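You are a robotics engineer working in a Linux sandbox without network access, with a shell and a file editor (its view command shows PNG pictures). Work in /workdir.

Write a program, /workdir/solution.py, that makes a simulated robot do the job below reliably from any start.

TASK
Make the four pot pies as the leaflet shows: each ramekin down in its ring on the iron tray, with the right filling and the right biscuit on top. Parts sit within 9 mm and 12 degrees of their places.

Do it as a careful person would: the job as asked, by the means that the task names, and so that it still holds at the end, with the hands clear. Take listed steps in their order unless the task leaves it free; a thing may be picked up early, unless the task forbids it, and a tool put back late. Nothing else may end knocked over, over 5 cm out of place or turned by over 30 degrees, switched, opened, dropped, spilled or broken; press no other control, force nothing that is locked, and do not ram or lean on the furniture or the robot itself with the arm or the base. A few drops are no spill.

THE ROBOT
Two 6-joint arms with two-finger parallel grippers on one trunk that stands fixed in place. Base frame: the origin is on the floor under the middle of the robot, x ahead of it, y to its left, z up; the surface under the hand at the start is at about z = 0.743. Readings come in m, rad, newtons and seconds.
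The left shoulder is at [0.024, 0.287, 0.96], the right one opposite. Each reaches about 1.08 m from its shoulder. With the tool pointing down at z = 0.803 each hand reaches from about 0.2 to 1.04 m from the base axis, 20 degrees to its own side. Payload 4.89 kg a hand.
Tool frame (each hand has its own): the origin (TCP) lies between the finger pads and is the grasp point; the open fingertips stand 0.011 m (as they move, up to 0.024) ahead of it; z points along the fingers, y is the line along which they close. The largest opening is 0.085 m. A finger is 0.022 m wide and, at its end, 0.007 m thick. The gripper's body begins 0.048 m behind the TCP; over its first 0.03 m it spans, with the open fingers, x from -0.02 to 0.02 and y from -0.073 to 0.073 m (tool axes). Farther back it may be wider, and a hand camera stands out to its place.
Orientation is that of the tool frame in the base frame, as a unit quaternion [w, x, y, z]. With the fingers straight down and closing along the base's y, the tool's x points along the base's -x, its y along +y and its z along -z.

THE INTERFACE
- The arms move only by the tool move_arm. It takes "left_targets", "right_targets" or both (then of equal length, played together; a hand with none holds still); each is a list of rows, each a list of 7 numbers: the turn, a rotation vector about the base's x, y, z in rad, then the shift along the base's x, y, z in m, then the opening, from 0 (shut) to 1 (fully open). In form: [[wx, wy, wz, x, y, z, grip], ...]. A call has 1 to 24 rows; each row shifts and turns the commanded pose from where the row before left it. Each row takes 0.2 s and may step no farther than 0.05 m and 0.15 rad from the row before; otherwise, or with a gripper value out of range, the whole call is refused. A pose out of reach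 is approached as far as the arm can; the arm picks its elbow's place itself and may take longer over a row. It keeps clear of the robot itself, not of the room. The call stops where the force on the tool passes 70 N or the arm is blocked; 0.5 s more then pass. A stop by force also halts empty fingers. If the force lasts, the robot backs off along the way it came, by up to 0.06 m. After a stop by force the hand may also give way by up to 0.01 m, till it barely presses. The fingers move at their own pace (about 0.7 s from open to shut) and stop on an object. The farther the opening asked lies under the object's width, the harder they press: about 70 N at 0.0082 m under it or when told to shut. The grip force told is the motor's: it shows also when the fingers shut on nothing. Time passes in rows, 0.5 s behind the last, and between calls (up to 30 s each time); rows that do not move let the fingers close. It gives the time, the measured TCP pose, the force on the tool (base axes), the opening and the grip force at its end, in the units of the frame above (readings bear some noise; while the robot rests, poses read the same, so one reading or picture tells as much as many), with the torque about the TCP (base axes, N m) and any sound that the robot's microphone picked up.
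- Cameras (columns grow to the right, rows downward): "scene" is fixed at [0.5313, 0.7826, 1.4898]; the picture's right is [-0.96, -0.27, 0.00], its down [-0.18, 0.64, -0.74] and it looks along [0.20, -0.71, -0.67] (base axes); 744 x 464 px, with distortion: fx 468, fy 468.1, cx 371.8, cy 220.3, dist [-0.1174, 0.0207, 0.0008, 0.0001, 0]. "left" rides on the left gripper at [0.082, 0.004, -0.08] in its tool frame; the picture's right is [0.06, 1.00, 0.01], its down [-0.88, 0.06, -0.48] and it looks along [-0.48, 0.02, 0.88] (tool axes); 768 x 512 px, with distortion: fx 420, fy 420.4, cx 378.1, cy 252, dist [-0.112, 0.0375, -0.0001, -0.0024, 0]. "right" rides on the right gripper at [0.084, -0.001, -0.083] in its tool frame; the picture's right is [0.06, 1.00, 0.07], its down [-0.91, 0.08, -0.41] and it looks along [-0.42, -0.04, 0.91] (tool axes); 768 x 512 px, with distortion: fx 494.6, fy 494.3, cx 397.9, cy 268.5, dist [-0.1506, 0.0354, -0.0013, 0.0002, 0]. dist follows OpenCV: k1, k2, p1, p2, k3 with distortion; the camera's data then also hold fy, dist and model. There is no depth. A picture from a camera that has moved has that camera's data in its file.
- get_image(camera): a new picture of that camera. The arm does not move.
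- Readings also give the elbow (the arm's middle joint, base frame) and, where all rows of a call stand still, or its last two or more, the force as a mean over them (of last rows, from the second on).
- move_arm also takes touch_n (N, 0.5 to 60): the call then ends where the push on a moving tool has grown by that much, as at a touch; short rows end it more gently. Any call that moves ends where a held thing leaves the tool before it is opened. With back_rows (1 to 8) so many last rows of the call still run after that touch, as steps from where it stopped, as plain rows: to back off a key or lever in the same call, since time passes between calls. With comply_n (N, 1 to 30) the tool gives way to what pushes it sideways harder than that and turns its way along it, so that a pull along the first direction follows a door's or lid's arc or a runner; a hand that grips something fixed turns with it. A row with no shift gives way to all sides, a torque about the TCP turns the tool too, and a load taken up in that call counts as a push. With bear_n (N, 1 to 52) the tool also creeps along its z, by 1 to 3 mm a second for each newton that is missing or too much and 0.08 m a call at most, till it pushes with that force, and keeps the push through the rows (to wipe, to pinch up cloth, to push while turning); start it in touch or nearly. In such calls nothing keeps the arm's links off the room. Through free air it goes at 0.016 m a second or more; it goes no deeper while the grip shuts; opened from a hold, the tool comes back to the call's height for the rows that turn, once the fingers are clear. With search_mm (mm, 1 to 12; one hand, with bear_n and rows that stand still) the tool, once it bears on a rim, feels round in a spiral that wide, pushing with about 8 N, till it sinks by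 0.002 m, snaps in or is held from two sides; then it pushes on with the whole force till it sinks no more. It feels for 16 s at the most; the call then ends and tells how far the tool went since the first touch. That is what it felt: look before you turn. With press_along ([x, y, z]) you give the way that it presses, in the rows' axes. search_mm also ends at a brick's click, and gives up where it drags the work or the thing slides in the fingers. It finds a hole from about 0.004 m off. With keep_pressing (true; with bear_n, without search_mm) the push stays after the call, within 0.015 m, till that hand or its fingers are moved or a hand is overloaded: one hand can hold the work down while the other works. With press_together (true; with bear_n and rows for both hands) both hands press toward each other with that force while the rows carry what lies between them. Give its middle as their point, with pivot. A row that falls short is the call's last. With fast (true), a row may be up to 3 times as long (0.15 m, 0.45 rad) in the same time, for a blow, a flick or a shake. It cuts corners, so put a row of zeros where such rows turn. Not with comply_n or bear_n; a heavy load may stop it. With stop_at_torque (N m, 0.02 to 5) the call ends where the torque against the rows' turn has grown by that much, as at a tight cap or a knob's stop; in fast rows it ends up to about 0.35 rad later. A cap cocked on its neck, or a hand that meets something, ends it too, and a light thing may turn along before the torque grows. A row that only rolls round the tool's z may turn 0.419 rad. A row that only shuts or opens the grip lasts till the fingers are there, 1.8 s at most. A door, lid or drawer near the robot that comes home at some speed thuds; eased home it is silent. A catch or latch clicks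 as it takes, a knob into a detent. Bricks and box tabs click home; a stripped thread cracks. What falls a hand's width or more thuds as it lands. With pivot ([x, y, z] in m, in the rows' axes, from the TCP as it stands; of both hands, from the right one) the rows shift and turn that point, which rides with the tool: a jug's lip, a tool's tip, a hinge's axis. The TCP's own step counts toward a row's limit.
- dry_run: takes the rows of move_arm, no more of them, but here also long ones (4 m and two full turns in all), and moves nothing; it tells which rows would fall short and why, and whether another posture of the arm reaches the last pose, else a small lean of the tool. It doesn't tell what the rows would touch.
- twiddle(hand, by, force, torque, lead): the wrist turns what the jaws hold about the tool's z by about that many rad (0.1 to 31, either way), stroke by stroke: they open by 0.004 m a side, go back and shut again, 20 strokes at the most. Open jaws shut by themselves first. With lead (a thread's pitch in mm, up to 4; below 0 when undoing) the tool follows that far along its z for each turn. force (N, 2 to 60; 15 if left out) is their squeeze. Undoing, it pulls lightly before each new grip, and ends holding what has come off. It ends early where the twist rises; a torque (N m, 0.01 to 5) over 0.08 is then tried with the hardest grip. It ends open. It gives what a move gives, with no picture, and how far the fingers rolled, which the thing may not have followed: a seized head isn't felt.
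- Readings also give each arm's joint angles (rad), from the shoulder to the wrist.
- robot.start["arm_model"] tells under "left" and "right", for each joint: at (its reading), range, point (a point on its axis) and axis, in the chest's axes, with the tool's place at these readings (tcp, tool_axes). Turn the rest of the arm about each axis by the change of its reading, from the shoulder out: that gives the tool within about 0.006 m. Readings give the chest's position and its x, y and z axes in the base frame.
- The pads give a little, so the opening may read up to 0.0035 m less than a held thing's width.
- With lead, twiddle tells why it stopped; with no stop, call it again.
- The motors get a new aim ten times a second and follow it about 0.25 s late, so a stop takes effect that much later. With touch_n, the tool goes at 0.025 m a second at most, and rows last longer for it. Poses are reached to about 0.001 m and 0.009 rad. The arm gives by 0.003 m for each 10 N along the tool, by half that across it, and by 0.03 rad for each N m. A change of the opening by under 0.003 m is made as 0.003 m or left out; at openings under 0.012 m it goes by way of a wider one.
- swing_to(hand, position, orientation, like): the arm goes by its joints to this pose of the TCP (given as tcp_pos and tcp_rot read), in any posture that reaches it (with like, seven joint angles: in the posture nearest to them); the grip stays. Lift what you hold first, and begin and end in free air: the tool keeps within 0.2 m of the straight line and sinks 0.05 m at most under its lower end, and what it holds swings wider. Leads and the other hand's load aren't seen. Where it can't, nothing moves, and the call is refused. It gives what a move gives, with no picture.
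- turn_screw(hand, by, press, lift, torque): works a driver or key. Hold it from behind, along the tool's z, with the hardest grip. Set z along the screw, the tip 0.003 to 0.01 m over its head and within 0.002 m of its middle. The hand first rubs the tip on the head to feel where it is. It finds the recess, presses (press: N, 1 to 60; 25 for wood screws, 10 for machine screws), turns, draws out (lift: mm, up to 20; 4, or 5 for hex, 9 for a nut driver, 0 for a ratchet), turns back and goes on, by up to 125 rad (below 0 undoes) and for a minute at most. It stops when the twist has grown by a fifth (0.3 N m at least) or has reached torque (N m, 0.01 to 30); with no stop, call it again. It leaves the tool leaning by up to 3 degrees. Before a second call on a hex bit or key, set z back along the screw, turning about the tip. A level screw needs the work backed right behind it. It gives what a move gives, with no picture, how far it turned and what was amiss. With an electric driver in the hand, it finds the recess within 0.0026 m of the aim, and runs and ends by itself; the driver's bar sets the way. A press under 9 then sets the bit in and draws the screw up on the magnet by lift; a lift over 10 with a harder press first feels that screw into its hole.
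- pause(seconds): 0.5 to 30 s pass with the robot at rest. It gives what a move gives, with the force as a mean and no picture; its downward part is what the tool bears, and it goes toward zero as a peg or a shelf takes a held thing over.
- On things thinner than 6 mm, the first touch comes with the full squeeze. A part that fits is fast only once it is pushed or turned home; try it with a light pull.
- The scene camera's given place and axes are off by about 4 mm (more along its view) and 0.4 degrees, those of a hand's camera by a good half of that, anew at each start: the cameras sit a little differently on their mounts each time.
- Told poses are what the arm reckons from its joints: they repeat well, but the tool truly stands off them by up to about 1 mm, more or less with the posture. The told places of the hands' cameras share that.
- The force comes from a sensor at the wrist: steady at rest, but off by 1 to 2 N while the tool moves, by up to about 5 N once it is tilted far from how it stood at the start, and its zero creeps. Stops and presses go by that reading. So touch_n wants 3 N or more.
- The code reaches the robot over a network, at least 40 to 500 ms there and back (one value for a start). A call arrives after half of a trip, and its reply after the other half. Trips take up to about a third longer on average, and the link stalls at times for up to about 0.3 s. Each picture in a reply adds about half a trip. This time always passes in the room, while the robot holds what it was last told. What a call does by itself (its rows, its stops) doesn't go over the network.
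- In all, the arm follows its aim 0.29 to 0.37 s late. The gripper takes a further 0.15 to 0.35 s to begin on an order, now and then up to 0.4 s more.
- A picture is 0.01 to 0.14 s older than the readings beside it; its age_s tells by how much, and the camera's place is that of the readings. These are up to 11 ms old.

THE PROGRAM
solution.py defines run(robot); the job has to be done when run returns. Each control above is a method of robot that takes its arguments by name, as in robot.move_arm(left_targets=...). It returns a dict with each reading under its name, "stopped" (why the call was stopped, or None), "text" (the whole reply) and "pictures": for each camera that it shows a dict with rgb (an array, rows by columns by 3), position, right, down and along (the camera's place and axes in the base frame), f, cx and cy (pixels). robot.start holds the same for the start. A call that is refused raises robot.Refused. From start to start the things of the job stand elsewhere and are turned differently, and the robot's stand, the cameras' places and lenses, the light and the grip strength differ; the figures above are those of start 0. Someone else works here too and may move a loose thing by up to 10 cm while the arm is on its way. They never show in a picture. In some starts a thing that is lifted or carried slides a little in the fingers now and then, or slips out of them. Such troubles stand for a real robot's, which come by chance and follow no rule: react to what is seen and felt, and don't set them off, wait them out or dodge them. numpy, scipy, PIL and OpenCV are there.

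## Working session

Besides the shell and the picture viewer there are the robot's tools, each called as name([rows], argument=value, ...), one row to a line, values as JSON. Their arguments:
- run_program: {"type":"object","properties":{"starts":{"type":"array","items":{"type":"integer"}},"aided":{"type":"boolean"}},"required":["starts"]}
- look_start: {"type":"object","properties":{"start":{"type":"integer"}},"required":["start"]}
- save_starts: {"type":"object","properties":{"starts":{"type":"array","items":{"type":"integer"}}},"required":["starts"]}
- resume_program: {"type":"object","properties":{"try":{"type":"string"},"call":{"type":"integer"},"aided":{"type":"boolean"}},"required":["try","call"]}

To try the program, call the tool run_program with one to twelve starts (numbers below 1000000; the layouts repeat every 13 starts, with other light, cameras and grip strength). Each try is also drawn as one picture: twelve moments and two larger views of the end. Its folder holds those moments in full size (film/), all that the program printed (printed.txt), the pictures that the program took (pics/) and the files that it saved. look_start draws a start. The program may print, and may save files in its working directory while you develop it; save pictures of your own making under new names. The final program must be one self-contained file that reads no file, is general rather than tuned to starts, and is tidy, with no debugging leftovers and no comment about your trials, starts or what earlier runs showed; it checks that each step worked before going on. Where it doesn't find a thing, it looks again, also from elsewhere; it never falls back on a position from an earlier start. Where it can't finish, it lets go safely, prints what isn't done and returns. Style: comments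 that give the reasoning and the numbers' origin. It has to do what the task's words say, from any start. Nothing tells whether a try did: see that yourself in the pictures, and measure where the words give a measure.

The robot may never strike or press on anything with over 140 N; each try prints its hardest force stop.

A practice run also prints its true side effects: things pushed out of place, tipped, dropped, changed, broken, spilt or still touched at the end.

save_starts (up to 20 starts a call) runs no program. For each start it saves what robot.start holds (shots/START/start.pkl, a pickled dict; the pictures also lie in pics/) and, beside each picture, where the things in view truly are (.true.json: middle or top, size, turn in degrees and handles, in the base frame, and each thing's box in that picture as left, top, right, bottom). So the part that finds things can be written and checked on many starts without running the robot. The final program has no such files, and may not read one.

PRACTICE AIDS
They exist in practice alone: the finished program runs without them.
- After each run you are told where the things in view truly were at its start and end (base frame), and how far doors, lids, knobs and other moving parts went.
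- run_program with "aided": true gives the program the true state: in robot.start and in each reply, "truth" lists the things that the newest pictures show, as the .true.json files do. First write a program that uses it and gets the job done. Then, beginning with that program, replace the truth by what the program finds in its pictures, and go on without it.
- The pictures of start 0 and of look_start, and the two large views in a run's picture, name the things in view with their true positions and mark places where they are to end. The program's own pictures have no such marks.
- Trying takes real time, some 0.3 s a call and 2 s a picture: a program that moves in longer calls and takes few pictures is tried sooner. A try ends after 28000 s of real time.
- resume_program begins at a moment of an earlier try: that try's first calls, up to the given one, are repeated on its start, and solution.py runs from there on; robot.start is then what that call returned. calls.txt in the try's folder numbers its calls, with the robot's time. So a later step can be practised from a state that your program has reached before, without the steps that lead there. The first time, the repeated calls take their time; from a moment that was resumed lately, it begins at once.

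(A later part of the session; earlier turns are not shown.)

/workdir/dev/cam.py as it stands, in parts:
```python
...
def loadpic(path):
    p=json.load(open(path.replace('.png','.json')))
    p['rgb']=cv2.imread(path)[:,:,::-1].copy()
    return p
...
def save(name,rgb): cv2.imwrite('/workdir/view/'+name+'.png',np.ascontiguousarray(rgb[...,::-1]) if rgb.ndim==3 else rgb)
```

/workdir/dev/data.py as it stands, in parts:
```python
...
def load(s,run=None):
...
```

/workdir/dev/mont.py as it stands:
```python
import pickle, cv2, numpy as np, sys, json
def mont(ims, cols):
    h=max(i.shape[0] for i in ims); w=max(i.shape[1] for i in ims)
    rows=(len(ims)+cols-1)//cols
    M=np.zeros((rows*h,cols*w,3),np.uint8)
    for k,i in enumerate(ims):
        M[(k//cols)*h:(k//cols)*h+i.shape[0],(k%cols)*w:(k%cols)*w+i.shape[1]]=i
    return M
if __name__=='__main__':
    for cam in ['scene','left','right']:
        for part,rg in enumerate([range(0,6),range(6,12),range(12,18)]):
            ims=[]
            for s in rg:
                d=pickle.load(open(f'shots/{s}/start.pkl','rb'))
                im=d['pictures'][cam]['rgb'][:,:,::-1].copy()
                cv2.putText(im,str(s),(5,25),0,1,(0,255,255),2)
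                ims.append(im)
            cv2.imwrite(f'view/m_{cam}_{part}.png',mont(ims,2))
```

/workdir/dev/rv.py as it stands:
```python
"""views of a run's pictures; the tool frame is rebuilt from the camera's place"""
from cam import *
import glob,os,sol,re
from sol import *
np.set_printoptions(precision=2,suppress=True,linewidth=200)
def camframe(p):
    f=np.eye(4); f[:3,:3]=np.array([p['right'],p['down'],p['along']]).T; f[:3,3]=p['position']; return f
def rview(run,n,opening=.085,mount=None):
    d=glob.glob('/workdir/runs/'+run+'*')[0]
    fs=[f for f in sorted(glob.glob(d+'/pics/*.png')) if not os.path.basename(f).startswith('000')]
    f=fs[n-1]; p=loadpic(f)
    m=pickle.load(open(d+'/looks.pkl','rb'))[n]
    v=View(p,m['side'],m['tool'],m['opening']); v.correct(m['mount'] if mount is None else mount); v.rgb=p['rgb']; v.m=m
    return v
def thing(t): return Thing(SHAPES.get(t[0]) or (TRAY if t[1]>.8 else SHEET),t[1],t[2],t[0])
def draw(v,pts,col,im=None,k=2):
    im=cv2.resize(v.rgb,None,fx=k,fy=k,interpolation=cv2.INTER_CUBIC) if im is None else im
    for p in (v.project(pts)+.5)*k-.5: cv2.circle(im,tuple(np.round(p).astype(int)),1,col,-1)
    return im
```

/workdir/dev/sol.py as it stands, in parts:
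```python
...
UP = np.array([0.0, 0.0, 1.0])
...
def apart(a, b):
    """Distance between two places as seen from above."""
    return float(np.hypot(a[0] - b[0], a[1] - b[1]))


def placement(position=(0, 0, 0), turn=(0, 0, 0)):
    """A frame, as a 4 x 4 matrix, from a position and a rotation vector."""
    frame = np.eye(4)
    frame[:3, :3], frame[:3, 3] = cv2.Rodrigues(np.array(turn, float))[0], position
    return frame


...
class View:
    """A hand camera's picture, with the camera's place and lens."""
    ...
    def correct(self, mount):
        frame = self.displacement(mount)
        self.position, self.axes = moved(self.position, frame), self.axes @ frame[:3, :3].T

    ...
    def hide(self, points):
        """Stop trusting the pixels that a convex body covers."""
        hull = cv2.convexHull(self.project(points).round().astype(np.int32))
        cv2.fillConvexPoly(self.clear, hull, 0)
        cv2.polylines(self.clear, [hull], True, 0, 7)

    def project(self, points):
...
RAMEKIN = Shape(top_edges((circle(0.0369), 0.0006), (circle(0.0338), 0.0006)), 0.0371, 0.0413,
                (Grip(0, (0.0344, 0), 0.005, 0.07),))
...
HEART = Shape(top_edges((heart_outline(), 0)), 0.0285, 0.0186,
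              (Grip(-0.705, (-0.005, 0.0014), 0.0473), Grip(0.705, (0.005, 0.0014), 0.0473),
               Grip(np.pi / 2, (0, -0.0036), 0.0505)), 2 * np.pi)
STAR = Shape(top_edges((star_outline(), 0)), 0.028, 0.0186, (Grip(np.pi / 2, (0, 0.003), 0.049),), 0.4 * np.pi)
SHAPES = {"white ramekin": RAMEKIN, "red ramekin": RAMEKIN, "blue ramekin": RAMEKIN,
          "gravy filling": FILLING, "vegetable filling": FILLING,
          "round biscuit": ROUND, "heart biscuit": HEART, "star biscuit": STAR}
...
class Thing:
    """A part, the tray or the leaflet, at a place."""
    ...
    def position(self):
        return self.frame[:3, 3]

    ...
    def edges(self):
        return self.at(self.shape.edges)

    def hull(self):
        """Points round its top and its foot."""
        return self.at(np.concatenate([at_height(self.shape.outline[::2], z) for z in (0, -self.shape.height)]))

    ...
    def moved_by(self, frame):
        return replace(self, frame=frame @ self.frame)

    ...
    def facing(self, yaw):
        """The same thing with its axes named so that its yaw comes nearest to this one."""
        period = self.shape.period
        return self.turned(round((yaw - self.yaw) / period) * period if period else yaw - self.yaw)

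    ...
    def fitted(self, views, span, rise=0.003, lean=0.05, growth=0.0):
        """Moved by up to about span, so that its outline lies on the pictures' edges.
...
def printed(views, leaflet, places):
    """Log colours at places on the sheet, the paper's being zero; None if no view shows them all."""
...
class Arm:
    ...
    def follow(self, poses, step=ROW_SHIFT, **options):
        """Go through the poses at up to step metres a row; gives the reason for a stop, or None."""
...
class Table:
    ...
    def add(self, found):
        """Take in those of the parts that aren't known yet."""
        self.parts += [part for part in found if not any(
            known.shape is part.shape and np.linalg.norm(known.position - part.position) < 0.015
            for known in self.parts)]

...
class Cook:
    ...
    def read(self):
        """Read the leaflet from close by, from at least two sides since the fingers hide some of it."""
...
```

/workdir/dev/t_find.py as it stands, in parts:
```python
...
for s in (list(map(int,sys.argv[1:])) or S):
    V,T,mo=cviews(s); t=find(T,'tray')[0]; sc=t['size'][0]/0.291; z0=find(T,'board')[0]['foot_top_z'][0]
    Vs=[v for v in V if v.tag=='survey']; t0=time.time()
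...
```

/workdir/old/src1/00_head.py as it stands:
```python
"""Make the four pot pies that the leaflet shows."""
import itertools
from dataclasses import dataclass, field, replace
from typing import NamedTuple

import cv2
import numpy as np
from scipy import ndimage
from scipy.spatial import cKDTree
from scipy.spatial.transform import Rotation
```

```bash
cd /workdir; cat > dev/log.sh <<'EOF'
#!/bin/sh
grep -v '^\.\.\.\|^  *$' /workdir/runs/$1*/printed.txt | sed 's/np.float64//g; s/array//g; s/stopped in row [0-9]* ([a-z]* hand)://; s/the force on the tool chang.*/TOUCH/' | cut -c1-${2:-150}
EOF
chmod +x dev/log.sh; for s in 26 27 28 29 30 38; do echo == $s; dev/log.sh 010_start$s | grep -E "Looking|survey|Not fin|made|SOUND|left the|cpu"; done; dev/log.sh 010_start27 | tail -22; python - <<'EOF'
import re,glob,numpy as np
for f in sorted(glob.glob('/workdir/runs/010*/printed.txt')):
    s=open(f).read(); print(f[-15:-12],' '.join('%s:%s/%s/%s'%(m[0][0]+m[1][0],*m[2:]) for m in re.findall(r'confirmed (\w+) (\w+) pic.*\n(?:   follow.*\n)*   grip under (\S+) read \S+ F (\S+)\n(?:   follow.*\n)*   load.* F (\S+)',s)))
    print('    ',[m for m in re.findall(r'load pic (\d+) \[(.*?)\]',s) if np.abs(np.array(m[1].split(),float)).max()>2.5])
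EOF
```

```text
== 26
survey (([847.9,   3.1, 743.9]), (-67.5), (1.0)) 12 [([0.4, 3. , 1.9]), ([1.6, 0.7, 1.9])]
Looking again, because the star biscuit isn't where it was.
survey (([847.8,   3.2, 743.7]), (-67.5), (0.999)) 10 [([-0. ,  2.9,  1.5]), ([1.3, 0.2, 2. ])]
survey (([847.8,   3.1, 743.8]), (-67.5), (1.0)) 10 [([0.4, 3.1, 1.7]), ([1.4, 0.4, 1.7])]
survey (([847.9,   3.1, 743.7]), (-67.5), (1.0)) 10 [([0.6, 2.9, 1.6]), ([1.4, 0.5, 1.7])]
Not finished, because no round biscuit can be found. Not in place: round biscuit, round biscuit.
cpu 111.547636608
== 27
survey (([753.6,  81.7, 738.2]), (-177.0), (1.045)) 12 [([-0. ,  1.7,  3.2]), ([-3. ,  0.1,  1.5])]
Looking again, because the gravy filling isn't in the fingers as it was gripped.
survey (([753.5,  81.7, 737.5]), (-177.0), (1.046)) 10 [([0.1, 2.1, 2.9]), ([-3. ,  0.3,  1.7])]
survey (([753.7,  81.7, 737.6]), (-176.9), (1.045)) 10 [([0.1, 2. , 3.3]), ([-3. ,  0.3,  2. ])]
survey (([753.6,  81.6, 738.3]), (-177.0), (1.045)) 10 [([0.2, 1.8, 2.8]), ([-3. ,  0.6,  1.5])]
Not finished, because no white ramekin can be found. Not in place: white ramekin, red ramekin, gravy filling, gravy filling, vegetable filling, vegeta
cpu 102.590557953
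== 28
survey (([829.1, -35.6, 731.5]), (-175.5), (1.029)) 12 [([-2.3,  1.5,  2.3]), ([-4.4, -3. ,  4.4])]
survey (([829.1, -35.7, 731.1]), (-175.5), (1.029)) 10 [([-2.6,  1.4,  2.3]), ([-4.3, -2.7,  4.5])]
survey (([829.2, -35.7, 731.1]), (-175.5), (1.029)) 10 [([-2.1,  1. ,  2.2]), ([-4.7, -2.9,  4.7])]
survey (([829.3, -35.7, 731.4]), (-175.5), (1.029)) 10 [([-2.4,  1.5,  2.3]), ([-4.1, -2.9,  4.5])]
Not finished, because no round biscuit can be found. Not in place: round biscuit, round biscuit.
cpu 98.248124632
== 29
survey (([829.2, 101.5, 736.5]), (-81.7), (0.988)) 12 [([-0.1,  2.2, -0.1]), ([-2.9,  3.4,  4.7])]
survey (([829.3, 101.5, 736.4]), (-81.7), (0.987)) 10 [([0. , 2.3, 0.1]), ([-2.9,  3.4,  4.9])]
survey (([829.2, 101.6, 736.3]), (-81.7), (0.987)) 10 [([-0.4,  2.1, -0.3]), ([-3. ,  2.9,  4.8])]
survey (([829.2, 101.6, 736.1]), (-81.7), (0.987)) 10 [([-0.3,  2.5,  0.1]), ([-2.7,  3.2,  5. ])]
Not finished, because no round biscuit can be found. Not in place: round biscuit, round biscuit.
cpu 100.846241006
== 30
survey (([722.8,  93. , 741.9]), (-87.2), (0.997)) 12 [([ 0.4, -0.6, -2.1]), ([0.5, 2.7, 4. ])]
survey (([722.9,  93. , 741.6]), (-87.2), (0.997)) 10 [([ 0.8, -0.7, -1.9]), ([0.2, 2.7, 4.5])]
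survey (([722.9,  93. , 741.5]), (-87.2), (0.997)) 10 [([ 0.7, -0.6, -1.9]), ([0. , 2.6, 4.5])]
survey (([722.9,  93. , 741.3]), (-87.2), (0.997)) 10 [([ 0.7, -0.2, -1.9]), ([0.1, 2.9, 4.1])]
Not finished, because no round biscuit can be found. Not in place: round biscuit, round biscuit.
cpu 97.872839828
== 38
survey (([ 841.6, -129.4,  737.6]), (-1.0), (1.107)) 12 [([-3.1,  2.4,  4.6]), ([-0.8,  2.9,  2.7])]
Looking again, because the red ramekin isn't where it was.
survey (([ 841.7, -129.5,  737.4]), (-1.0), (1.107)) 10 [([-3. ,  2.5,  4.4]), ([-1.1,  2.7,  3. ])]
survey (([ 841.7, -129.6,  737.3]), (-1.0), (1.107)) 10 [([-3. ,  2.2,  4.6]), ([-1.4,  2.7,  3. ])]
survey (([ 841.7, -129.6,  737.4]), (-1.0), (1.107)) 10 [([-2.7,  2.4,  4.5]), ([-1.3,  2.4,  2.9])]
Not finished, because no round biscuit can be found. Not in place: round biscuit, round biscuit.
cpu 106.576724449
   confirmed white ramekin pic 36 [-0.8  0.9 -1. ] yaw 0.0 sl 0.0 sup 1.00
t 185 call 90 plan red ramekin [829.1 452.3 780.7] ('left', (0.02), ([ 0., -4.,  0.]), ([3.]))
   confirmed red ramekin pic 37 [-1.1  0.7 -0.2] yaw -0.0 sl 0.0 sup 1.00
   load pic 38 [-0.3  0.3  0.6] yaw 0.0 sl 0.0 sup 1.00 F 55.3 w 5.6
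   follow [ 0.  -0.2 12.2] [0.2 0.1 0. ] [ 0.  -0.1 -1.3]  TOUCH
   confirmed red ramekin pic 39 [ 0.5  0.6 -1. ] yaw 0.0 sl 0.0 sup 1.00
t 209 call 102 plan blue ramekin [924.2 349.7 779.8] ('left', (0.02), ([45., -4.,  0.]), ([48.]))
   confirmed blue ramekin pic 40 [-1.2  1.3  0.7] yaw 0.0 sl 0.0 sup 1.00
   load pic 41 [-1.4  1.6  0.6] yaw 0.0 sl 0.0 sup 1.00 F 55.6 w 5.6
   follow [-0.3  0.7 12.7] [0.  0.1 0.2] [ 0.5 -0.1 -1.7]  TOUCH
   confirmed blue ramekin pic 42 [-1.3  0.4 -1. ] yaw 0.0 sl 0.0 sup 1.00
t 234 call 115 plan gravy filling [ 678.  -153.2  775.2] ('left', (0.02), ([45.,  0.,  0.]), ([48.]))
   confirmed gravy filling pic 43 [ 0.   0.2 -0.9] yaw 0.0 sl 0.0 sup 1.00
   grip under 4.5 read 3.5 F 2.4
   load pic 44 None F 0.4 w 53.6
Looking again, because the gravy filling isn't in the fingers as it was gripped.
around 48 [810.3  33.4] 11 [('vegetable filling', ([748.2, -96.4, 774.1]), 0), ('round biscuit', ([ 839.2, -109.9,  765.2]), 1)]
survey (([753.5,  81.7, 737.5]), (-177.0), (1.046)) 10 [([0.1, 2.1, 2.9]), ([-3. ,  0.3,  1.7])]
survey (([753.7,  81.7, 737.6]), (-176.9), (1.045)) 10 [([0.1, 2. , 3.3]), ([-3. ,  0.3,  2. ])]
survey (([753.6,  81.6, 738.3]), (-177.0), (1.045)) 10 [([0.2, 1.8, 2.8]), ([-3. ,  0.6,  1.5])]
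Not finished, because no white ramekin can be found. Not in place: white ramekin, red ramekin, gravy filling, gravy filling, vegetable filling, vegeta
cpu 102.590557953
t26 vf:4.5/4.7/4.8 gf:4.5/3.1/3.2 gf:4.5/5.0/4.1 vf:4.5/5.7/4.9 rb:0.8/4.8/4.3 rb:1.3/4.7/4.7 hb:0.8/2.6/2.4 sb:0.8/3.1/2.9
     [('38', '-0.3  0.5 -6.5')]
t27 gf:4.5/2.4/0.4
     []
t28 gf:6.9/3.1/2.5 vf:4.5/2.2/1.9 vf:4.5/3.4/2.0 gf:4.5/2.2/1.5 rb:1.3/3.9/3.7 rb:0.8/2.8/2.9 hb:0.8/2.4/2.4 sb:0.8/3.5/3.1
     []
t29 vf:6.9/3.2/3.0 vf:5.7/3.7/3.3 gf:5.7/2.8/2.8 gf:4.5/2.2/1.6 rb:0.8/2.1/1.7 rb:0.8/2.1/2.2 hb:0.8/5.4/5.5 sb:0.8/2.6/2.5
     []
t30 gf:4.5/5.2/1.4 gf:6.9/3.5/3.4 vf:4.5/2.9/1.7 vf:6.9/4.1/4.2 rb:0.8/2.3/1.7 rb:0.8/2.6/3.1 hb:0.8/2.5/2.9 sb:0.8/2.4/1.5
     []
t38 vf:5.7/3.6/2.5 vf:10.5/5.1/3.8 gf:4.5/2.2/1.0 gf:5.7/3.3/2.5 rb:1.3/5.1/5.0 rb:1.3/4.4/4.5 hb:0.8/4.7/4.3 sb:1.3/3.5/3.5
     []
```

```bash
cd /workdir && cat > dev/close.py <<'EOF'
"""close-range looks of aided runs, with the truth"""
from rv import *
def true_part(t,sc):
    sh=SHAPES[t['name']]
    f=placement([*t['centre'][:2],(t['centre'][2]+sum(t['foot_top_z']))/3+sh.height*sc/2 if t['tilt']<1 else t['centre'][2]+sh.height*sc/2],np.radians(t['yaw'])*UP)@placement([0,-{HEART:-.0036,STAR:.0027}.get(sh,0)*sc,0])
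    p=Thing(sh,sc,f,t['name']); p.tilt=t['tilt']; return p
def nearest_true(m,part,reach=.02):
    c=[true_part(t,part.scale) for t in m['truth'] if t['name']==part.name]
    c=[q for q in c if np.linalg.norm(q.position-part.position)<reach]
    if not c: return None
    q=c[0].facing(part.yaw); q.tilt=c[0].tilt; return q
def looks(pats):
    for d in sorted(x for p in pats for x in glob.glob('/workdir/runs/'+p+'*')):
        L=pickle.load(open(d+'/looks.pkl','rb')); seen=set()
        fs=[f for f in sorted(glob.glob(d+'/pics/*.png')) if not os.path.basename(f).startswith('000')]
        for n,m in L.items():
            if n=='tall' or not ('expect' in m or m['load']): continue
            key=(tuple(np.round(m['tool'][:3,3]/.03)),bool(m['load']),(m['load'] or m['expect'])[0])
            if key in seen: continue
            seen.add(key)
            def mk(n=n,m=m):
                p=loadpic(fs[n-1]); v=View(p,m['side'],m['tool'],m['opening']); v.correct(m['mount']); v.rgb=p['rgb']; return v
            tray=thing(m['tray'])
            if m['load']: kind='held'; e=thing(m['load']).moved_by(m['tool'])
            else:
                e=thing(m['expect']); kind='placed' if apart(e.position,tray.position)<.1 else 'pick'
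            yield d[-11:].replace('_start','/')+':%d'%n,kind,m,mk,e,tray
def report(E):
    for k in sorted(E):
        a=np.array([e[1:] for e in E[k]],float); w=np.argsort(a[:,-1])[:2]
        print(f'{k:16} n{len(a):3}',a.mean(0)[:-1].round(1),'sd',a.std(0)[:-1].round(1),'max',np.abs(a).max(0)[:-1].round(1),E[k][np.hypot(a[:,0],a[:,1]).argmax()][0],'sup',np.percentile(a[:,-1],[0,10,50]),E[k][w[0]][0])
def err(m,p,q,foot=False):
    """error along the camera's heading, across it, and up"""
    h=-m['tool'][:2,0]; h=h/np.linalg.norm(h); d=((p.position+p.foot)-(q.position+q.foot))*500
    return [d[:2]@h,d[:2]@[-h[1],h[0]],d[2],np.degrees(p.slant)-getattr(q,'tilt',0),p.support]
EOF
cat > dev/t_close.py <<'EOF'
from close import *
import sys
E={}
for tag,kind,m,mk,e,tray in looks(sys.argv[1:]):
    q=nearest_true(m,e)
    if not q: continue
    v=mk(); nm=e.name.split()[-1] if 'ramekin' in e.name else e.name.split()[0]
    if kind!='held':
        E.setdefault(kind+' '+nm,[]).append([tag]+err(m,max([e.fitted([v],.006),e.fitted([v],.003)],key=lambda p:p.support),q))
        if kind=='pick': E.setdefault('prior '+nm,[]).append([tag]+err(m,e,q))
    else:
        soft=e.shape is not RAMEKIN
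        h=e.fitted([v],.006,lean=.1,rise=.0005 if soft else .003,growth=.03*soft)
        E.setdefault('held '+nm,[]).append([tag]+err(m,h,q)); E.setdefault('hprior '+nm,[]).append([tag]+err(m,e,q))
        v.hide(h.hull())
        if soft:
            rim=min((thing(p) for p in m['parts'] if 'ramekin' in p[0]),key=lambda p:apart(p.position,e.position)); r=nearest_true(m,rim)
            if r: E.setdefault('aim rim',[]).append([tag]+err(m,rim.fitted([v],.003,rise=0,lean=0),r))
        else:
            for p in m['parts']: v.hide(thing(p).hull())
            t=[t for t in m['truth'] if 'tray' in t['name']][0]; tt=replace(tray,frame=placement([*t['centre'][:2],tray.position[2]]))
            E.setdefault('aim tray',[]).append([tag]+err(m,tray.fitted([v],.003,rise=0,lean=0),tt)); E.setdefault('prior tray',[]).append([tag]+err(m,tray,tt))
report(E)
EOF
cd dev; time python t_close.py 009 010
```

```text
aim rim          n 48 [ 0.2 -0.1 -0.   0.1] sd [0.6 0.4 0.3 0.2] max [1.4 1.1 0.8 0.6] 010/28:50 sup [0.   0.83 0.96] 010/29:56
aim tray         n 32 [ 1.  -0.1  0.   0. ] sd [1.1 0.5 0.  0. ] max [3.2 1.3 0.  0. ] 010/30:32 sup [0.   0.63 0.82] 010/28:38
held gravy       n 13 [ 0.3 -0.1  0.1  2.5] sd [1.1 0.9 0.6 2.2] max [2.6 1.6 1.1 7.8] 010/38:58 sup [0.57 0.6  0.84] 009/14:44
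held heart       n  5 [-0.4 -0.1 -0.1  1. ] sd [0.6 0.5 0.2 1.1] max [1.2 0.9 0.5 3.1] 010/26:62 sup [0.81 0.86 0.98] 010/30:62
held ramekin     n 32 [-0.6 -0.   1.4  1.9] sd [1.8 2.8 3.  1.5] max [5.4 6.8 7.6 5.5] 010/38:43 sup [0.57 0.77 0.94] 009/22:111
held round       n 11 [0.6 0.2 0.  3.5] sd [1.1 0.6 0.7 3.1] max [ 2.7  1.1  2.1 10.9] 010/28:59 sup [0.32 0.39 0.52] 010/26:59
held star        n  5 [-0.8 -0.2  0.3  1.5] sd [0.9 0.6 0.4 1. ] max [1.9 1.2 1.  2.2] 010/38:70 sup [0.74 0.76 0.8 ] 010/28:65
held vegetable   n 14 [-0.2 -0.1  0.4  1. ] sd [0.8 0.5 1.  1.3] max [1.5 1.5 2.6 3.5] 009/14:158 sup [0.76 0.76 0.88] 009/22:117
hprior gravy     n 13 [-0.4  0.2  0.1  0.3] sd [0.5 0.7 0.5 0.5] max [1.3 1.3 0.9 1.7] 010/28:53 sup [0. 0. 0.] 009/14:44
hprior heart     n  5 [ 0.3 -0.3 -0.1  0.3] sd [0.4 0.2 0.2 0.3] max [0.9 0.6 0.6 0.6] 010/38:67 sup [0. 0. 0.] 010/26:62
hprior ramekin   n 32 [ 0.  -0.2  0.2  0.1] sd [0.6 0.8 1.4 0.4] max [1.4 2.2 6.5 0.9] 010/27:41 sup [0. 0. 0.] 009/14:32
hprior round     n 11 [-0.1  0.2 -0.1 -0.1] sd [0.4 0.5 0.6 0.4] max [0.9 0.9 1.9 0.7] 010/28:56 sup [0. 0. 0.] 009/14:164
hprior star      n  5 [ 0.1 -0.5  0.1 -2.3] sd [0.7 0.4 0.4 4.9] max [ 0.9  0.9  0.8 12. ] 010/38:70 sup [0. 0. 0.] 010/26:70
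hprior vegetable n 14 [ 0.1 -0.2  0.5  0. ] sd [0.8 0.5 0.9 0.6] max [2.1 1.2 2.5 1.8] 010/38:52 sup [0. 0. 0.] 009/14:158
pick gravy       n 13 [-0.2 -0.1  0.4  1.6] sd [0.4 0.5 0.5 1.1] max [0.9 1.1 1.8 3.6] 010/28:43 sup [0.84 0.86 0.93] 009/14:154
pick heart       n  5 [-0.6 -0.1  0.   0.4] sd [0.5 0.7 0.5 0.2] max [1.1 1.2 0.6 0.8] 010/28:61 sup [0.97 0.98 0.99] 010/38:66
pick ramekin     n 34 [ 0.3 -0.1 -0.4  0.3] sd [0.5 0.5 0.5 0.2] max [1.  1.1 1.4 0.6] 010/30:34 sup [0.74 0.91 0.96] 009/15:31
pick round       n 11 [ 0.5 -0.2  0.2  1.1] sd [0.7 0.4 0.8 1.6] max [1.5 0.8 2.  6.1] 010/28:55 sup [0.65 0.7  0.76] 010/38:63
pick star        n  5 [-0.2  0.2 -1.   0.3] sd [0.2 0.3 0.2 0.5] max [0.5 0.6 1.2 0.9] 010/38:69 sup [0.89 0.91 0.96] 010/28:64
pick vegetable   n 14 [-0.  -0.2  0.5  0.8] sd [0.4 0.5 0.7 0.7] max [0.7 1.  1.8 3.3] 009/14:157 sup [0.83 0.95 0.97] 009/14:157
placed gravy     n 12 [ 0.6  0.  -0.8  3. ] sd [1.  0.6 1.4 1.9] max [2.7 1.3 4.4 7.8] 009/14:156 sup [0.79 0.8  0.86] 009/14:153
placed heart     n  5 [-1.   0.1  0.7  0.5] sd [0.5 0.7 0.5 0.2] max [1.7 0.9 1.5 0.8] 010/26:63 sup [0.99 0.99 0.99] 010/28:63
placed ramekin   n 32 [ 0.  -0.4 -0.1  0.4] sd [0.4 0.4 0.4 0.2] max [0.9 1.4 1.2 0.8] 009/14:39 sup [0.85 0.92 0.97] 009/22:112
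placed round     n 10 [-0.8  0.   2.3  2.3] sd [1.3 0.4 2.  2.2] max [3.4 0.7 5.6 7.9] 010/28:60 sup [0.67 0.68 0.76] 010/29:57
placed star      n  5 [-0.7  0.2  0.   0.5] sd [0.2 0.6 0.4 0.3] max [1.1 0.9 0.5 1.1] 010/29:66 sup [0.93 0.94 0.97] 010/28:66
placed vegetable n 13 [ 0.5 -0.3 -1.3  3.2] sd [1.6 0.5 3.2 2. ] max [ 5.1  1.1 10.2  6.5] 010/38:53 sup [0.79 0.8  0.87] 010/28:48
prior gravy      n 13 [ 0.1 -0.1  0.3  1.3] sd [0.5 0.7 0.3 1.2] max [1.2 1.2 0.8 4.7] 010/38:57 sup [0. 0. 0.] 009/14:43
prior heart      n  5 [ 0.1 -0.1 -2.   0.6] sd [0.4 0.6 0.6 0.6] max [0.6 0.9 2.6 1.8] 010/29:61 sup [0. 0. 0.] 010/26:61
prior ramekin    n 34 [ 0.  -0.2 -0.8  0.4] sd [0.8 0.8 0.5 0.2] max [1.5 2.  1.5 1. ] 010/27:40 sup [0. 0. 0.] 009/14:31
prior round      n 11 [ 0.1 -0.3 -0.7  1.6] sd [0.4 0.6 0.2 0.9] max [0.7 1.1 1.  3.2] 010/29:58 sup [0. 0. 0.] 009/14:163
prior star       n  5 [ 0.2  0.3 -2.3  0.2] sd [0.4 0.7 0.4 0.4] max [0.7 1.  2.7 0.6] 010/38:69 sup [0. 0. 0.] 010/26:69
prior tray       n 32 [-0.1  0.1  0.   0. ] sd [0.7 0.5 0.  0. ] max [1.8 1.6 0.  0. ] 009/14:41 sup [0. 0. 0.] 009/14:32
prior vegetable  n 14 [ 0.2 -0.2 -0.7  0.9] sd [0.6 0.5 0.4 0.5] max [1.3 1.  1.2 2.3] 010/28:49 sup [0. 0. 0.] 009/14:157
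real	0m9.987s
user	0m9.581s
sys	0m0.276s
```

```bash
cd /workdir && cat > dev/t_ov.py <<'EOF'
from close import *
from mont import mont
import sys
ims=[]
for tag,kind,m,mk,e,tray in looks(sorted({a[:3] for a in sys.argv[1:]})):
    if tag not in sys.argv[1:]: continue
    q=nearest_true(m,e) or e; v=mk(); im=draw(v,q.edges()[:,0],(255,0,255)); draw(v,q.hull()[35:],(0,255,255),im)
    im[cv2.resize(v.clear,None,fx=2,fy=2)==0,2]+=40
    if kind=='held' and e.shape is not RAMEKIN:
        rim=min((thing(p) for p in m['parts'] if 'ramekin' in p[0]),key=lambda p:apart(p.position,e.position)); draw(v,rim.edges()[:,0],(255,255,0),im)
    c=(v.project((q.position+q.foot)/2)*2).astype(int); r=int(np.ptp(v.project(q.hull()),axis=0).max()*1.35)
    im=np.pad(im,((r,r),(r,r),(0,0)))[c[1]:c[1]+2*r,c[0]:c[0]+2*r]
    ims.append(cv2.putText(cv2.resize(im,(480,480),interpolation=cv2.INTER_AREA),tag+' t%d'%getattr(q,'tilt',-1),(5,20),0,.6,(255,255,0),2))
save('a',mont(ims,3))
EOF
cd dev; python t_ov.py 010/38:43 009/22:111 010/26:59 010/38:53 010/28:60 010/29:56
```

```text
(no output)
```

View /workdir/view/a.png

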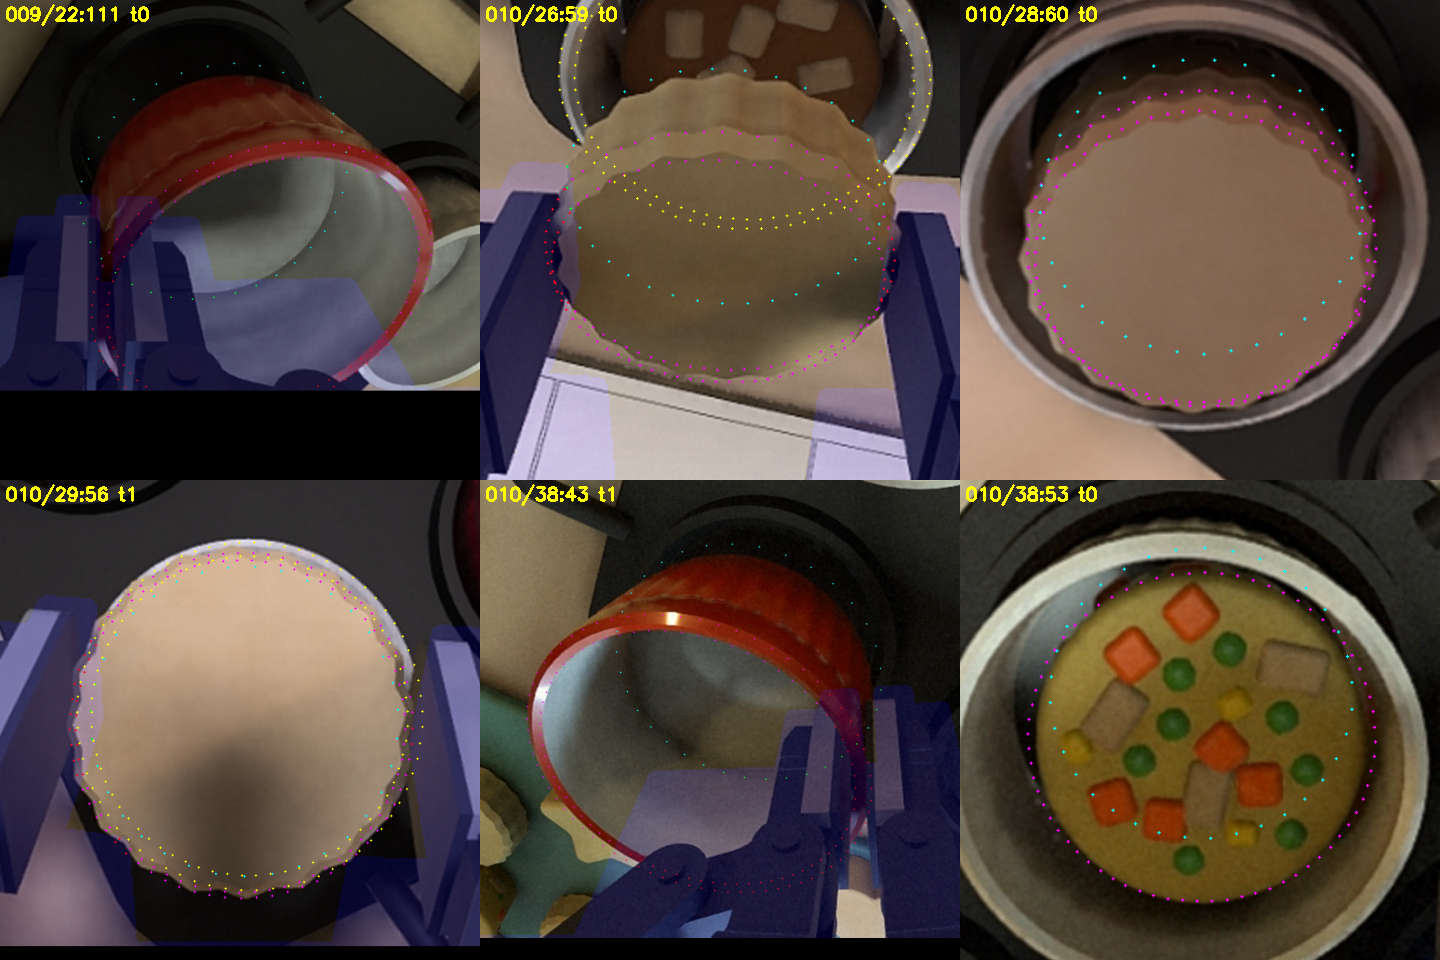

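```bash
cd /workdir && ls && cat build.sh && wc -l src/*.py dev/*.py && cat src/00_head.py src/10_camera.py
```

```text
build.sh
dev
old
pics
runs
shots
solution.py
src
start0
view
#!/bin/sh
cd /workdir; cat src/*.py > dev/sol.py
[ "$1" = go ] && cp dev/sol.py solution.py
[ "$1" = dbg ] && cat dev/sol.py dev/debug.py > solution.py
true
    21 src/00_head.py
   255 src/10_camera.py
   168 src/20_kit.py
   165 src/22_find.py
    58 src/24_tall.py
    91 src/26_leaflet.py
   148 src/30_arm.py
   108 src/40_plan.py
   130 src/50_table.py
   274 src/60_job.py
    19 dev/cache.py
    40 dev/cam.py
    35 dev/close.py
    94 dev/collect.py
    36 dev/collect2.py
    24 dev/data.py
    52 dev/debug.py
    18 dev/mont.py
     8 dev/pm.py
    19 dev/rv.py
  1418 dev/sol.py
     9 dev/sub.py
    22 dev/t_a.py
    14 dev/t_b.py
    28 dev/t_ba.py
    25 dev/t_cal.py
    23 dev/t_close.py
    31 dev/t_col.py
    15 dev/t_crop.py
    24 dev/t_feat.py
    33 dev/t_find.py
    15 dev/t_leaf.py
    10 dev/t_leaf2.py
    14 dev/t_ov.py
    25 dev/t_plan.py
    30 dev/t_shape.py
    33 dev/t_shape2.py
    13 dev/t_shape3.py
     7 dev/t_show.py
     9 dev/t_solid.py
    28 dev/t_sweep.py
    26 dev/t_sweep2.py
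    23 dev/t_sym.py
    12 dev/t_tray.py
    25 dev/t_tray2.py
    28 dev/truthy.py
    51 dev/xbase.py
  3754 total
"""Make the four pot pies that the leaflet shows.

The hand cameras first survey the table for the tray, the parts, the leaflet and whatever
stands in the way. The leaflet tells which part goes into which ring. The parts are then put in
one by one, in the order of its steps. Each is looked at again before it is gripped, measured
in the fingers before it is put down, and checked in its place afterwards. A part that has moved,
has slipped out or sits badly is looked for and fetched again.

Units are metres, radians and newtons; places are in the base frame unless said otherwise.
"""
import contextlib
import itertools
from collections import Counter
from dataclasses import dataclass, replace
from typing import NamedTuple

import cv2
import numpy as np
from scipy import ndimage
from scipy.spatial import Delaunay, cKDTree
from scipy.spatial.transform import Rotation


# ---------------------------------------------------------------- geometry

UP = np.array([0.0, 0.0, 1.0])


def wrap(angle, period=2 * np.pi):
    """The angle nearest to zero that differs from this one by whole periods."""
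    return (angle + period / 2) % period - period / 2


def heading(angle):
    return np.array([np.cos(angle), np.sin(angle), 0.0])


def apart(a, b):
    """Distance between two places as seen from above."""
    return float(np.hypot(a[0] - b[0], a[1] - b[1]))


def placement(position=(0, 0, 0), turn=(0, 0, 0)):
    """A frame, as a 4 x 4 matrix, from a position and a rotation vector."""
    frame = np.eye(4)
    frame[:3, :3], frame[:3, 3] = cv2.Rodrigues(np.array(turn, float))[0], position
    return frame


def moved(points, frame):
    """Points given in a frame, as seen from outside it. Pairs lie in its x-y plane."""
    points = np.asarray(points)
    return points @ frame[:3, :points.shape[-1]].T + frame[:3, 3]


def arc(centre, radius, start=0.0, end=2 * np.pi):
    angles = np.linspace(start, end, 49)
    return np.c_[centre[0] + radius * np.cos(angles), centre[1] + radius * np.sin(angles)]


def circle(radius):
    return arc((0, 0), radius)


def at_height(points, z):
    return np.c_[points, np.full(len(points), z)]


def ground_grid(area, z, cell):
    """Points that fill a rectangle, given by two corners, at one height."""
    x, y = np.meshgrid(*[np.arange(low, high, cell) for low, high in np.transpose(area)], indexing="ij")
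    return np.stack([x, y, np.full_like(x, z)], -1)


def trace(corners, count):
    """An edge model of a polyline: evenly spaced points, each paired with one just beyond it."""
    run = np.r_[0, np.cumsum(np.linalg.norm(np.diff(corners, axis=0), axis=1))]
    stations = (np.arange(count)[:, None] + [0.5, 0.6]) * run[-1] / count
    return np.stack([np.interp(stations, run, column) for column in np.transpose(corners)], -1)


# ---------------------------------------------------------------- the gripper's shape

MAX_OPENING = 0.085
PAD_HALF_WIDTH = 0.011
PAD_THICKNESS = 0.007


def tip_ahead(opening):
    """How far the fingertips stand ahead of the TCP.

    The fingers swing on 57 mm links, so they advance on a circle as they shut,
    from about 11 mm to 24 mm as the robot's data say.
    """
    sideways = 0.0376 - (MAX_OPENING - opening) / 2
    return np.sqrt(0.05715 ** 2 - sideways ** 2) - 0.0326


def finger_boxes(opening):
    """Points (tool frame) that outline boxes round each finger's pad, back and knuckle."""
    inner, tip = opening / 2, tip_ahead(opening)
    # Half the width, the extent outwards from the pad's face, the extent back from the tip.
    boxes = [(PAD_HALF_WIDTH, (0.0, PAD_THICKNESS), (0.0, 0.038)),
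             (0.009, (0.0, 0.015), (0.005, 0.04)),
             (0.02, (-0.002, 0.034), (0.037, 0.056)),
             (0.02, (-0.016, 0.034), (0.052, 0.07))]
    return np.array([[(x, side * (inner + y), tip - z) for x in (-half, 0, half) for y in outwards for z in back]
                     for side in (-1, 1) for half, outwards, back in boxes])


def pad_edges(opening):
    """The straight edges of both pads that the hand camera sees against the background.

    Measured in hand camera pictures: the rubber stands 0.55 mm inside the told opening, a pad
    is 6.4 mm thick, and the outline crosses its rounded corner 2.8 mm short of the tip.
    """
    far, near, tip = -0.0101, 0.0116, tip_ahead(opening) + 0.00035
    corner_x, corner_z = 0.0112, tip - 0.0028
    edges = []
    for side in (-1, 1):
        inner = side * (opening / 2 - 0.00055)
        outer = inner + side * 0.0064
        edges += [trace([[0.006, inner, tip], [-0.006, inner, tip]], 8),
                  trace([[far, inner, tip - 0.005], [far, inner, tip - 0.028]], 14),
                  trace([[near, outer, tip - 0.004], [near, outer, tip - 0.007]], 3),
                  trace([[corner_x, inner + side * 0.001, corner_z],
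                         [corner_x, outer - side * 0.001, corner_z]], 8)]
    return np.concatenate(edges)


# ---------------------------------------------------------------- pictures

class View:
    """A hand camera's picture, with the camera's place and lens."""

    def __init__(self, picture, side, tool, opening):
        self.side, self.tool = side, tool
        self.position = np.array(picture["position"], float)
        self.axes = np.array([picture["right"], picture["down"], picture["along"]], float)
        self.focal = np.array([picture["f"], picture.get("fy", picture["f"])])
        self.centre = np.array([picture["cx"], picture["cy"]])
        self.distortion = np.array(picture.get("dist", np.zeros(5)), float)
        # In logarithms an edge is as strong in shadow as in light, whatever the colour cast.
        # The 12 grey levels keep the grain in black areas from counting.
        self.log = np.log(cv2.GaussianBlur(np.asarray(picture["rgb"], np.float32), (0, 0), 0.9) + 12)
        self.grey = self.log.mean(2)
        self.clear = np.zeros(self.grey.shape, np.uint8)
        self.clear[3:-3, 3:-3] = 1
        if opening is not None:
            for box in finger_boxes(opening):
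                self.hide(moved(box, tool))

    def displacement(self, mount):
        """What a mount's error, a shift and a turn about the TCP in tool axes, does to the camera."""
        return self.tool @ placement(mount[:3], mount[3:]) @ np.linalg.inv(self.tool)

    def correct(self, mount):
        frame = self.displacement(mount)
        self.position, self.axes = moved(self.position, frame), self.axes @ frame[:3, :3].T

    def as_if_corrected(self, points, mount):
        """Moving the points the other way looks the same as moving the camera."""
        return moved(points, np.linalg.inv(self.displacement(mount)))

    def hide(self, points):
        """Stop trusting the pixels that a convex body covers."""
        hull = cv2.convexHull(self.project(points).round().astype(np.int32))
        cv2.fillConvexPoly(self.clear, hull, 0)
        cv2.polylines(self.clear, [hull], True, 0, 7)

    def project(self, points):
        local = (np.asarray(points) - self.position) @ self.axes.T
        flat = local[..., :2] / np.maximum(local[..., 2:], 1e-3)
        x, y = np.moveaxis(np.clip(flat, -10, 10), -1, 0)
        k1, k2, p1, p2, k3 = self.distortion
        r2 = np.minimum(x * x + y * y, 2.2)  # the lens formula holds only out to the corners
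        gain = 1 + r2 * (k1 + r2 * (k2 + r2 * k3))
        bent = np.stack([x * gain + 2 * p1 * x * y + p2 * (r2 + 2 * x * x),
                         y * gain + p1 * (r2 + 2 * y * y) + 2 * p2 * x * y], -1)
        return bent * self.focal + self.centre

    def sees(self, points):
        return sample(self.clear, self.project(points), cv2.INTER_NEAREST) > 0

    def colours(self, points):
        """Log colours at those of the points that are in view."""
        return sample(self.log, self.project(points))[self.sees(points)]


def sample(image, pixels, method=cv2.INTER_LINEAR):
    """The image's values at a list or a grid of pixels; zero outside the image."""
    grid = pixels.astype(np.float32).reshape(len(pixels), -1, 2)
    pieces = np.array_split(grid, len(grid) // 30000 + 1)  # OpenCV counts rows in 16 bits
    values = np.concatenate([cv2.remap(image, piece, None, method) for piece in pieces])
    return values.reshape(pixels.shape[:-1] + image.shape[2:])


def nearest_edges(view, edges, span):
    """Look up to span metres to either side of each model edge for an edge in the picture.

    Gives the pixels found, the normals along which they were sought, which model edges
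    are in view, and which of these found an edge.
    """
    pixels, beyond = np.moveaxis(view.project(edges), 1, 0)
    along = (beyond - pixels) / (np.linalg.norm(beyond - pixels, axis=1, keepdims=True) + 1e-12)
    normals = along[:, ::-1] * [1, -1]
    distance = np.median(np.linalg.norm(edges[:, 0] - view.position, axis=1))
    reach = max(2, int(round(span * view.focal[0] / distance)))
    steps = np.arange(-reach - 2, reach + 3)
    lines = pixels[:, None] + steps[:, None] * normals[:, None]
    # Back from logarithms here, which would shift a blurred edge towards its dark side.
    profile = np.exp(sum(sample(view.log, lines + k * along[:, None]) for k in (-1.5, 0, 1.5)) / 3)
    profile /= profile.mean(1, keepdims=True)
    slope = np.linalg.norm(profile[:, 2:] - profile[:, :-2], axis=2)
    before, here, after = slope[:, :-2], slope[:, 1:-1], slope[:, 2:]
    clear = sample(view.clear, lines, cv2.INTER_NEAREST)[:, 2:-2] > 0
    # Grain and wood figure give slopes up to about 0.025. The root lets a faint edge
    # close by win over a strong one farther off.
    peak = (here >= before) & (here > after) & (here > 0.03) & clear
    merit = peak * np.sqrt(here) * np.exp(-(steps[2:-2] / reach) ** 2)
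    best = (np.arange(len(edges)), merit.argmax(1))
    bend = np.minimum(before[best] - 2 * here[best] + after[best], -1e-6)
    offset = steps[2:-2][best[1]] + np.clip((before[best] - after[best]) / (2 * bend), -1, 1)
    in_view = clear[:, reach]
    return pixels + offset[:, None] * normals, normals, in_view, in_view & peak[best]


def fit_edges(views, model, doubt, span):
    """Find the parameters for which the model's edges, one set for each view, lie on edges in the pictures.

    doubt is how far each parameter may plausibly be from zero, span how far off the edges may
    be at first. Gives the parameters and the share of the edges in view that bears them out.
    """
    doubt = np.array(doubt, float)
    change = np.zeros(len(doubt))  # in units of doubt

    def misses(trial):
        return np.concatenate([((view.project(edges[:, 0]) - pixels) * normals).sum(1)[found]
                               for view, edges, (pixels, normals, _, found)
                               in zip(views, model(trial * doubt), matches)])

    for width in np.geomspace(span, 0.001, 6 if span > 0.003 else 4):
        matches = [nearest_edges(view, edges, width) for view, edges in zip(views, model(change * doubt))]
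        miss = misses(change)
        if len(miss) < 15:
            return 0 * doubt, 0.0
        slopes = np.stack([misses(change + 0.01 * axis) - miss for axis in np.eye(len(doubt))], 1) / 0.01
        for _ in range(4):
            # Cauchy weights: edges that belong to something else lose their say.
            weights = 1 / (1 + (miss / max(0.8, 1.5 * np.median(np.abs(miss)))) ** 2)
            step = np.linalg.solve((slopes.T * weights) @ slopes + np.eye(len(doubt)),
                                   -(slopes.T * weights) @ miss - change)
            change, miss = change + step, miss + slopes @ step
    return change * doubt, (np.abs(miss) < 1.5).sum() / sum(match[2].sum() for match in matches)


def calibrate_mount(pictures, side, tool, opening):
    """A hand camera's error on its mount, from where it sees its own finger pads; zero if it doesn't.

    The pictures share one opening; tool is the hand's frame for the first of them. Their
    per-pixel upper quartile keeps the dark fingers sharp and blurs the rest to a bright ground.
    """
    blend = np.percentile([picture["rgb"] for picture in pictures], 75, axis=0)
    view = View({**pictures[0], "rgb": blend}, side, tool, None)
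    pads = moved(pad_edges(opening), tool)

    def fit(guess):
        change, support = fit_edges([view], lambda change: [view.as_if_corrected(pads, guess + change)],
                                    [0.004] * 3 + [0.006] * 3, 0.004)
        return guess + change, support

    # The robot's data allow about 2.5 mm and 0.25 degrees. That is enough to mistake one
    # edge of a pad for another, hence several first guesses.
    guesses = [np.array([x, y, 0, 0, 0, 0]) for x, y in itertools.product((0, -0.004, 0.004), repeat=2)]
    mount, support = max(map(fit, guesses), key=lambda result: result[1])
    return mount if support > 0.7 else np.zeros(6)
```

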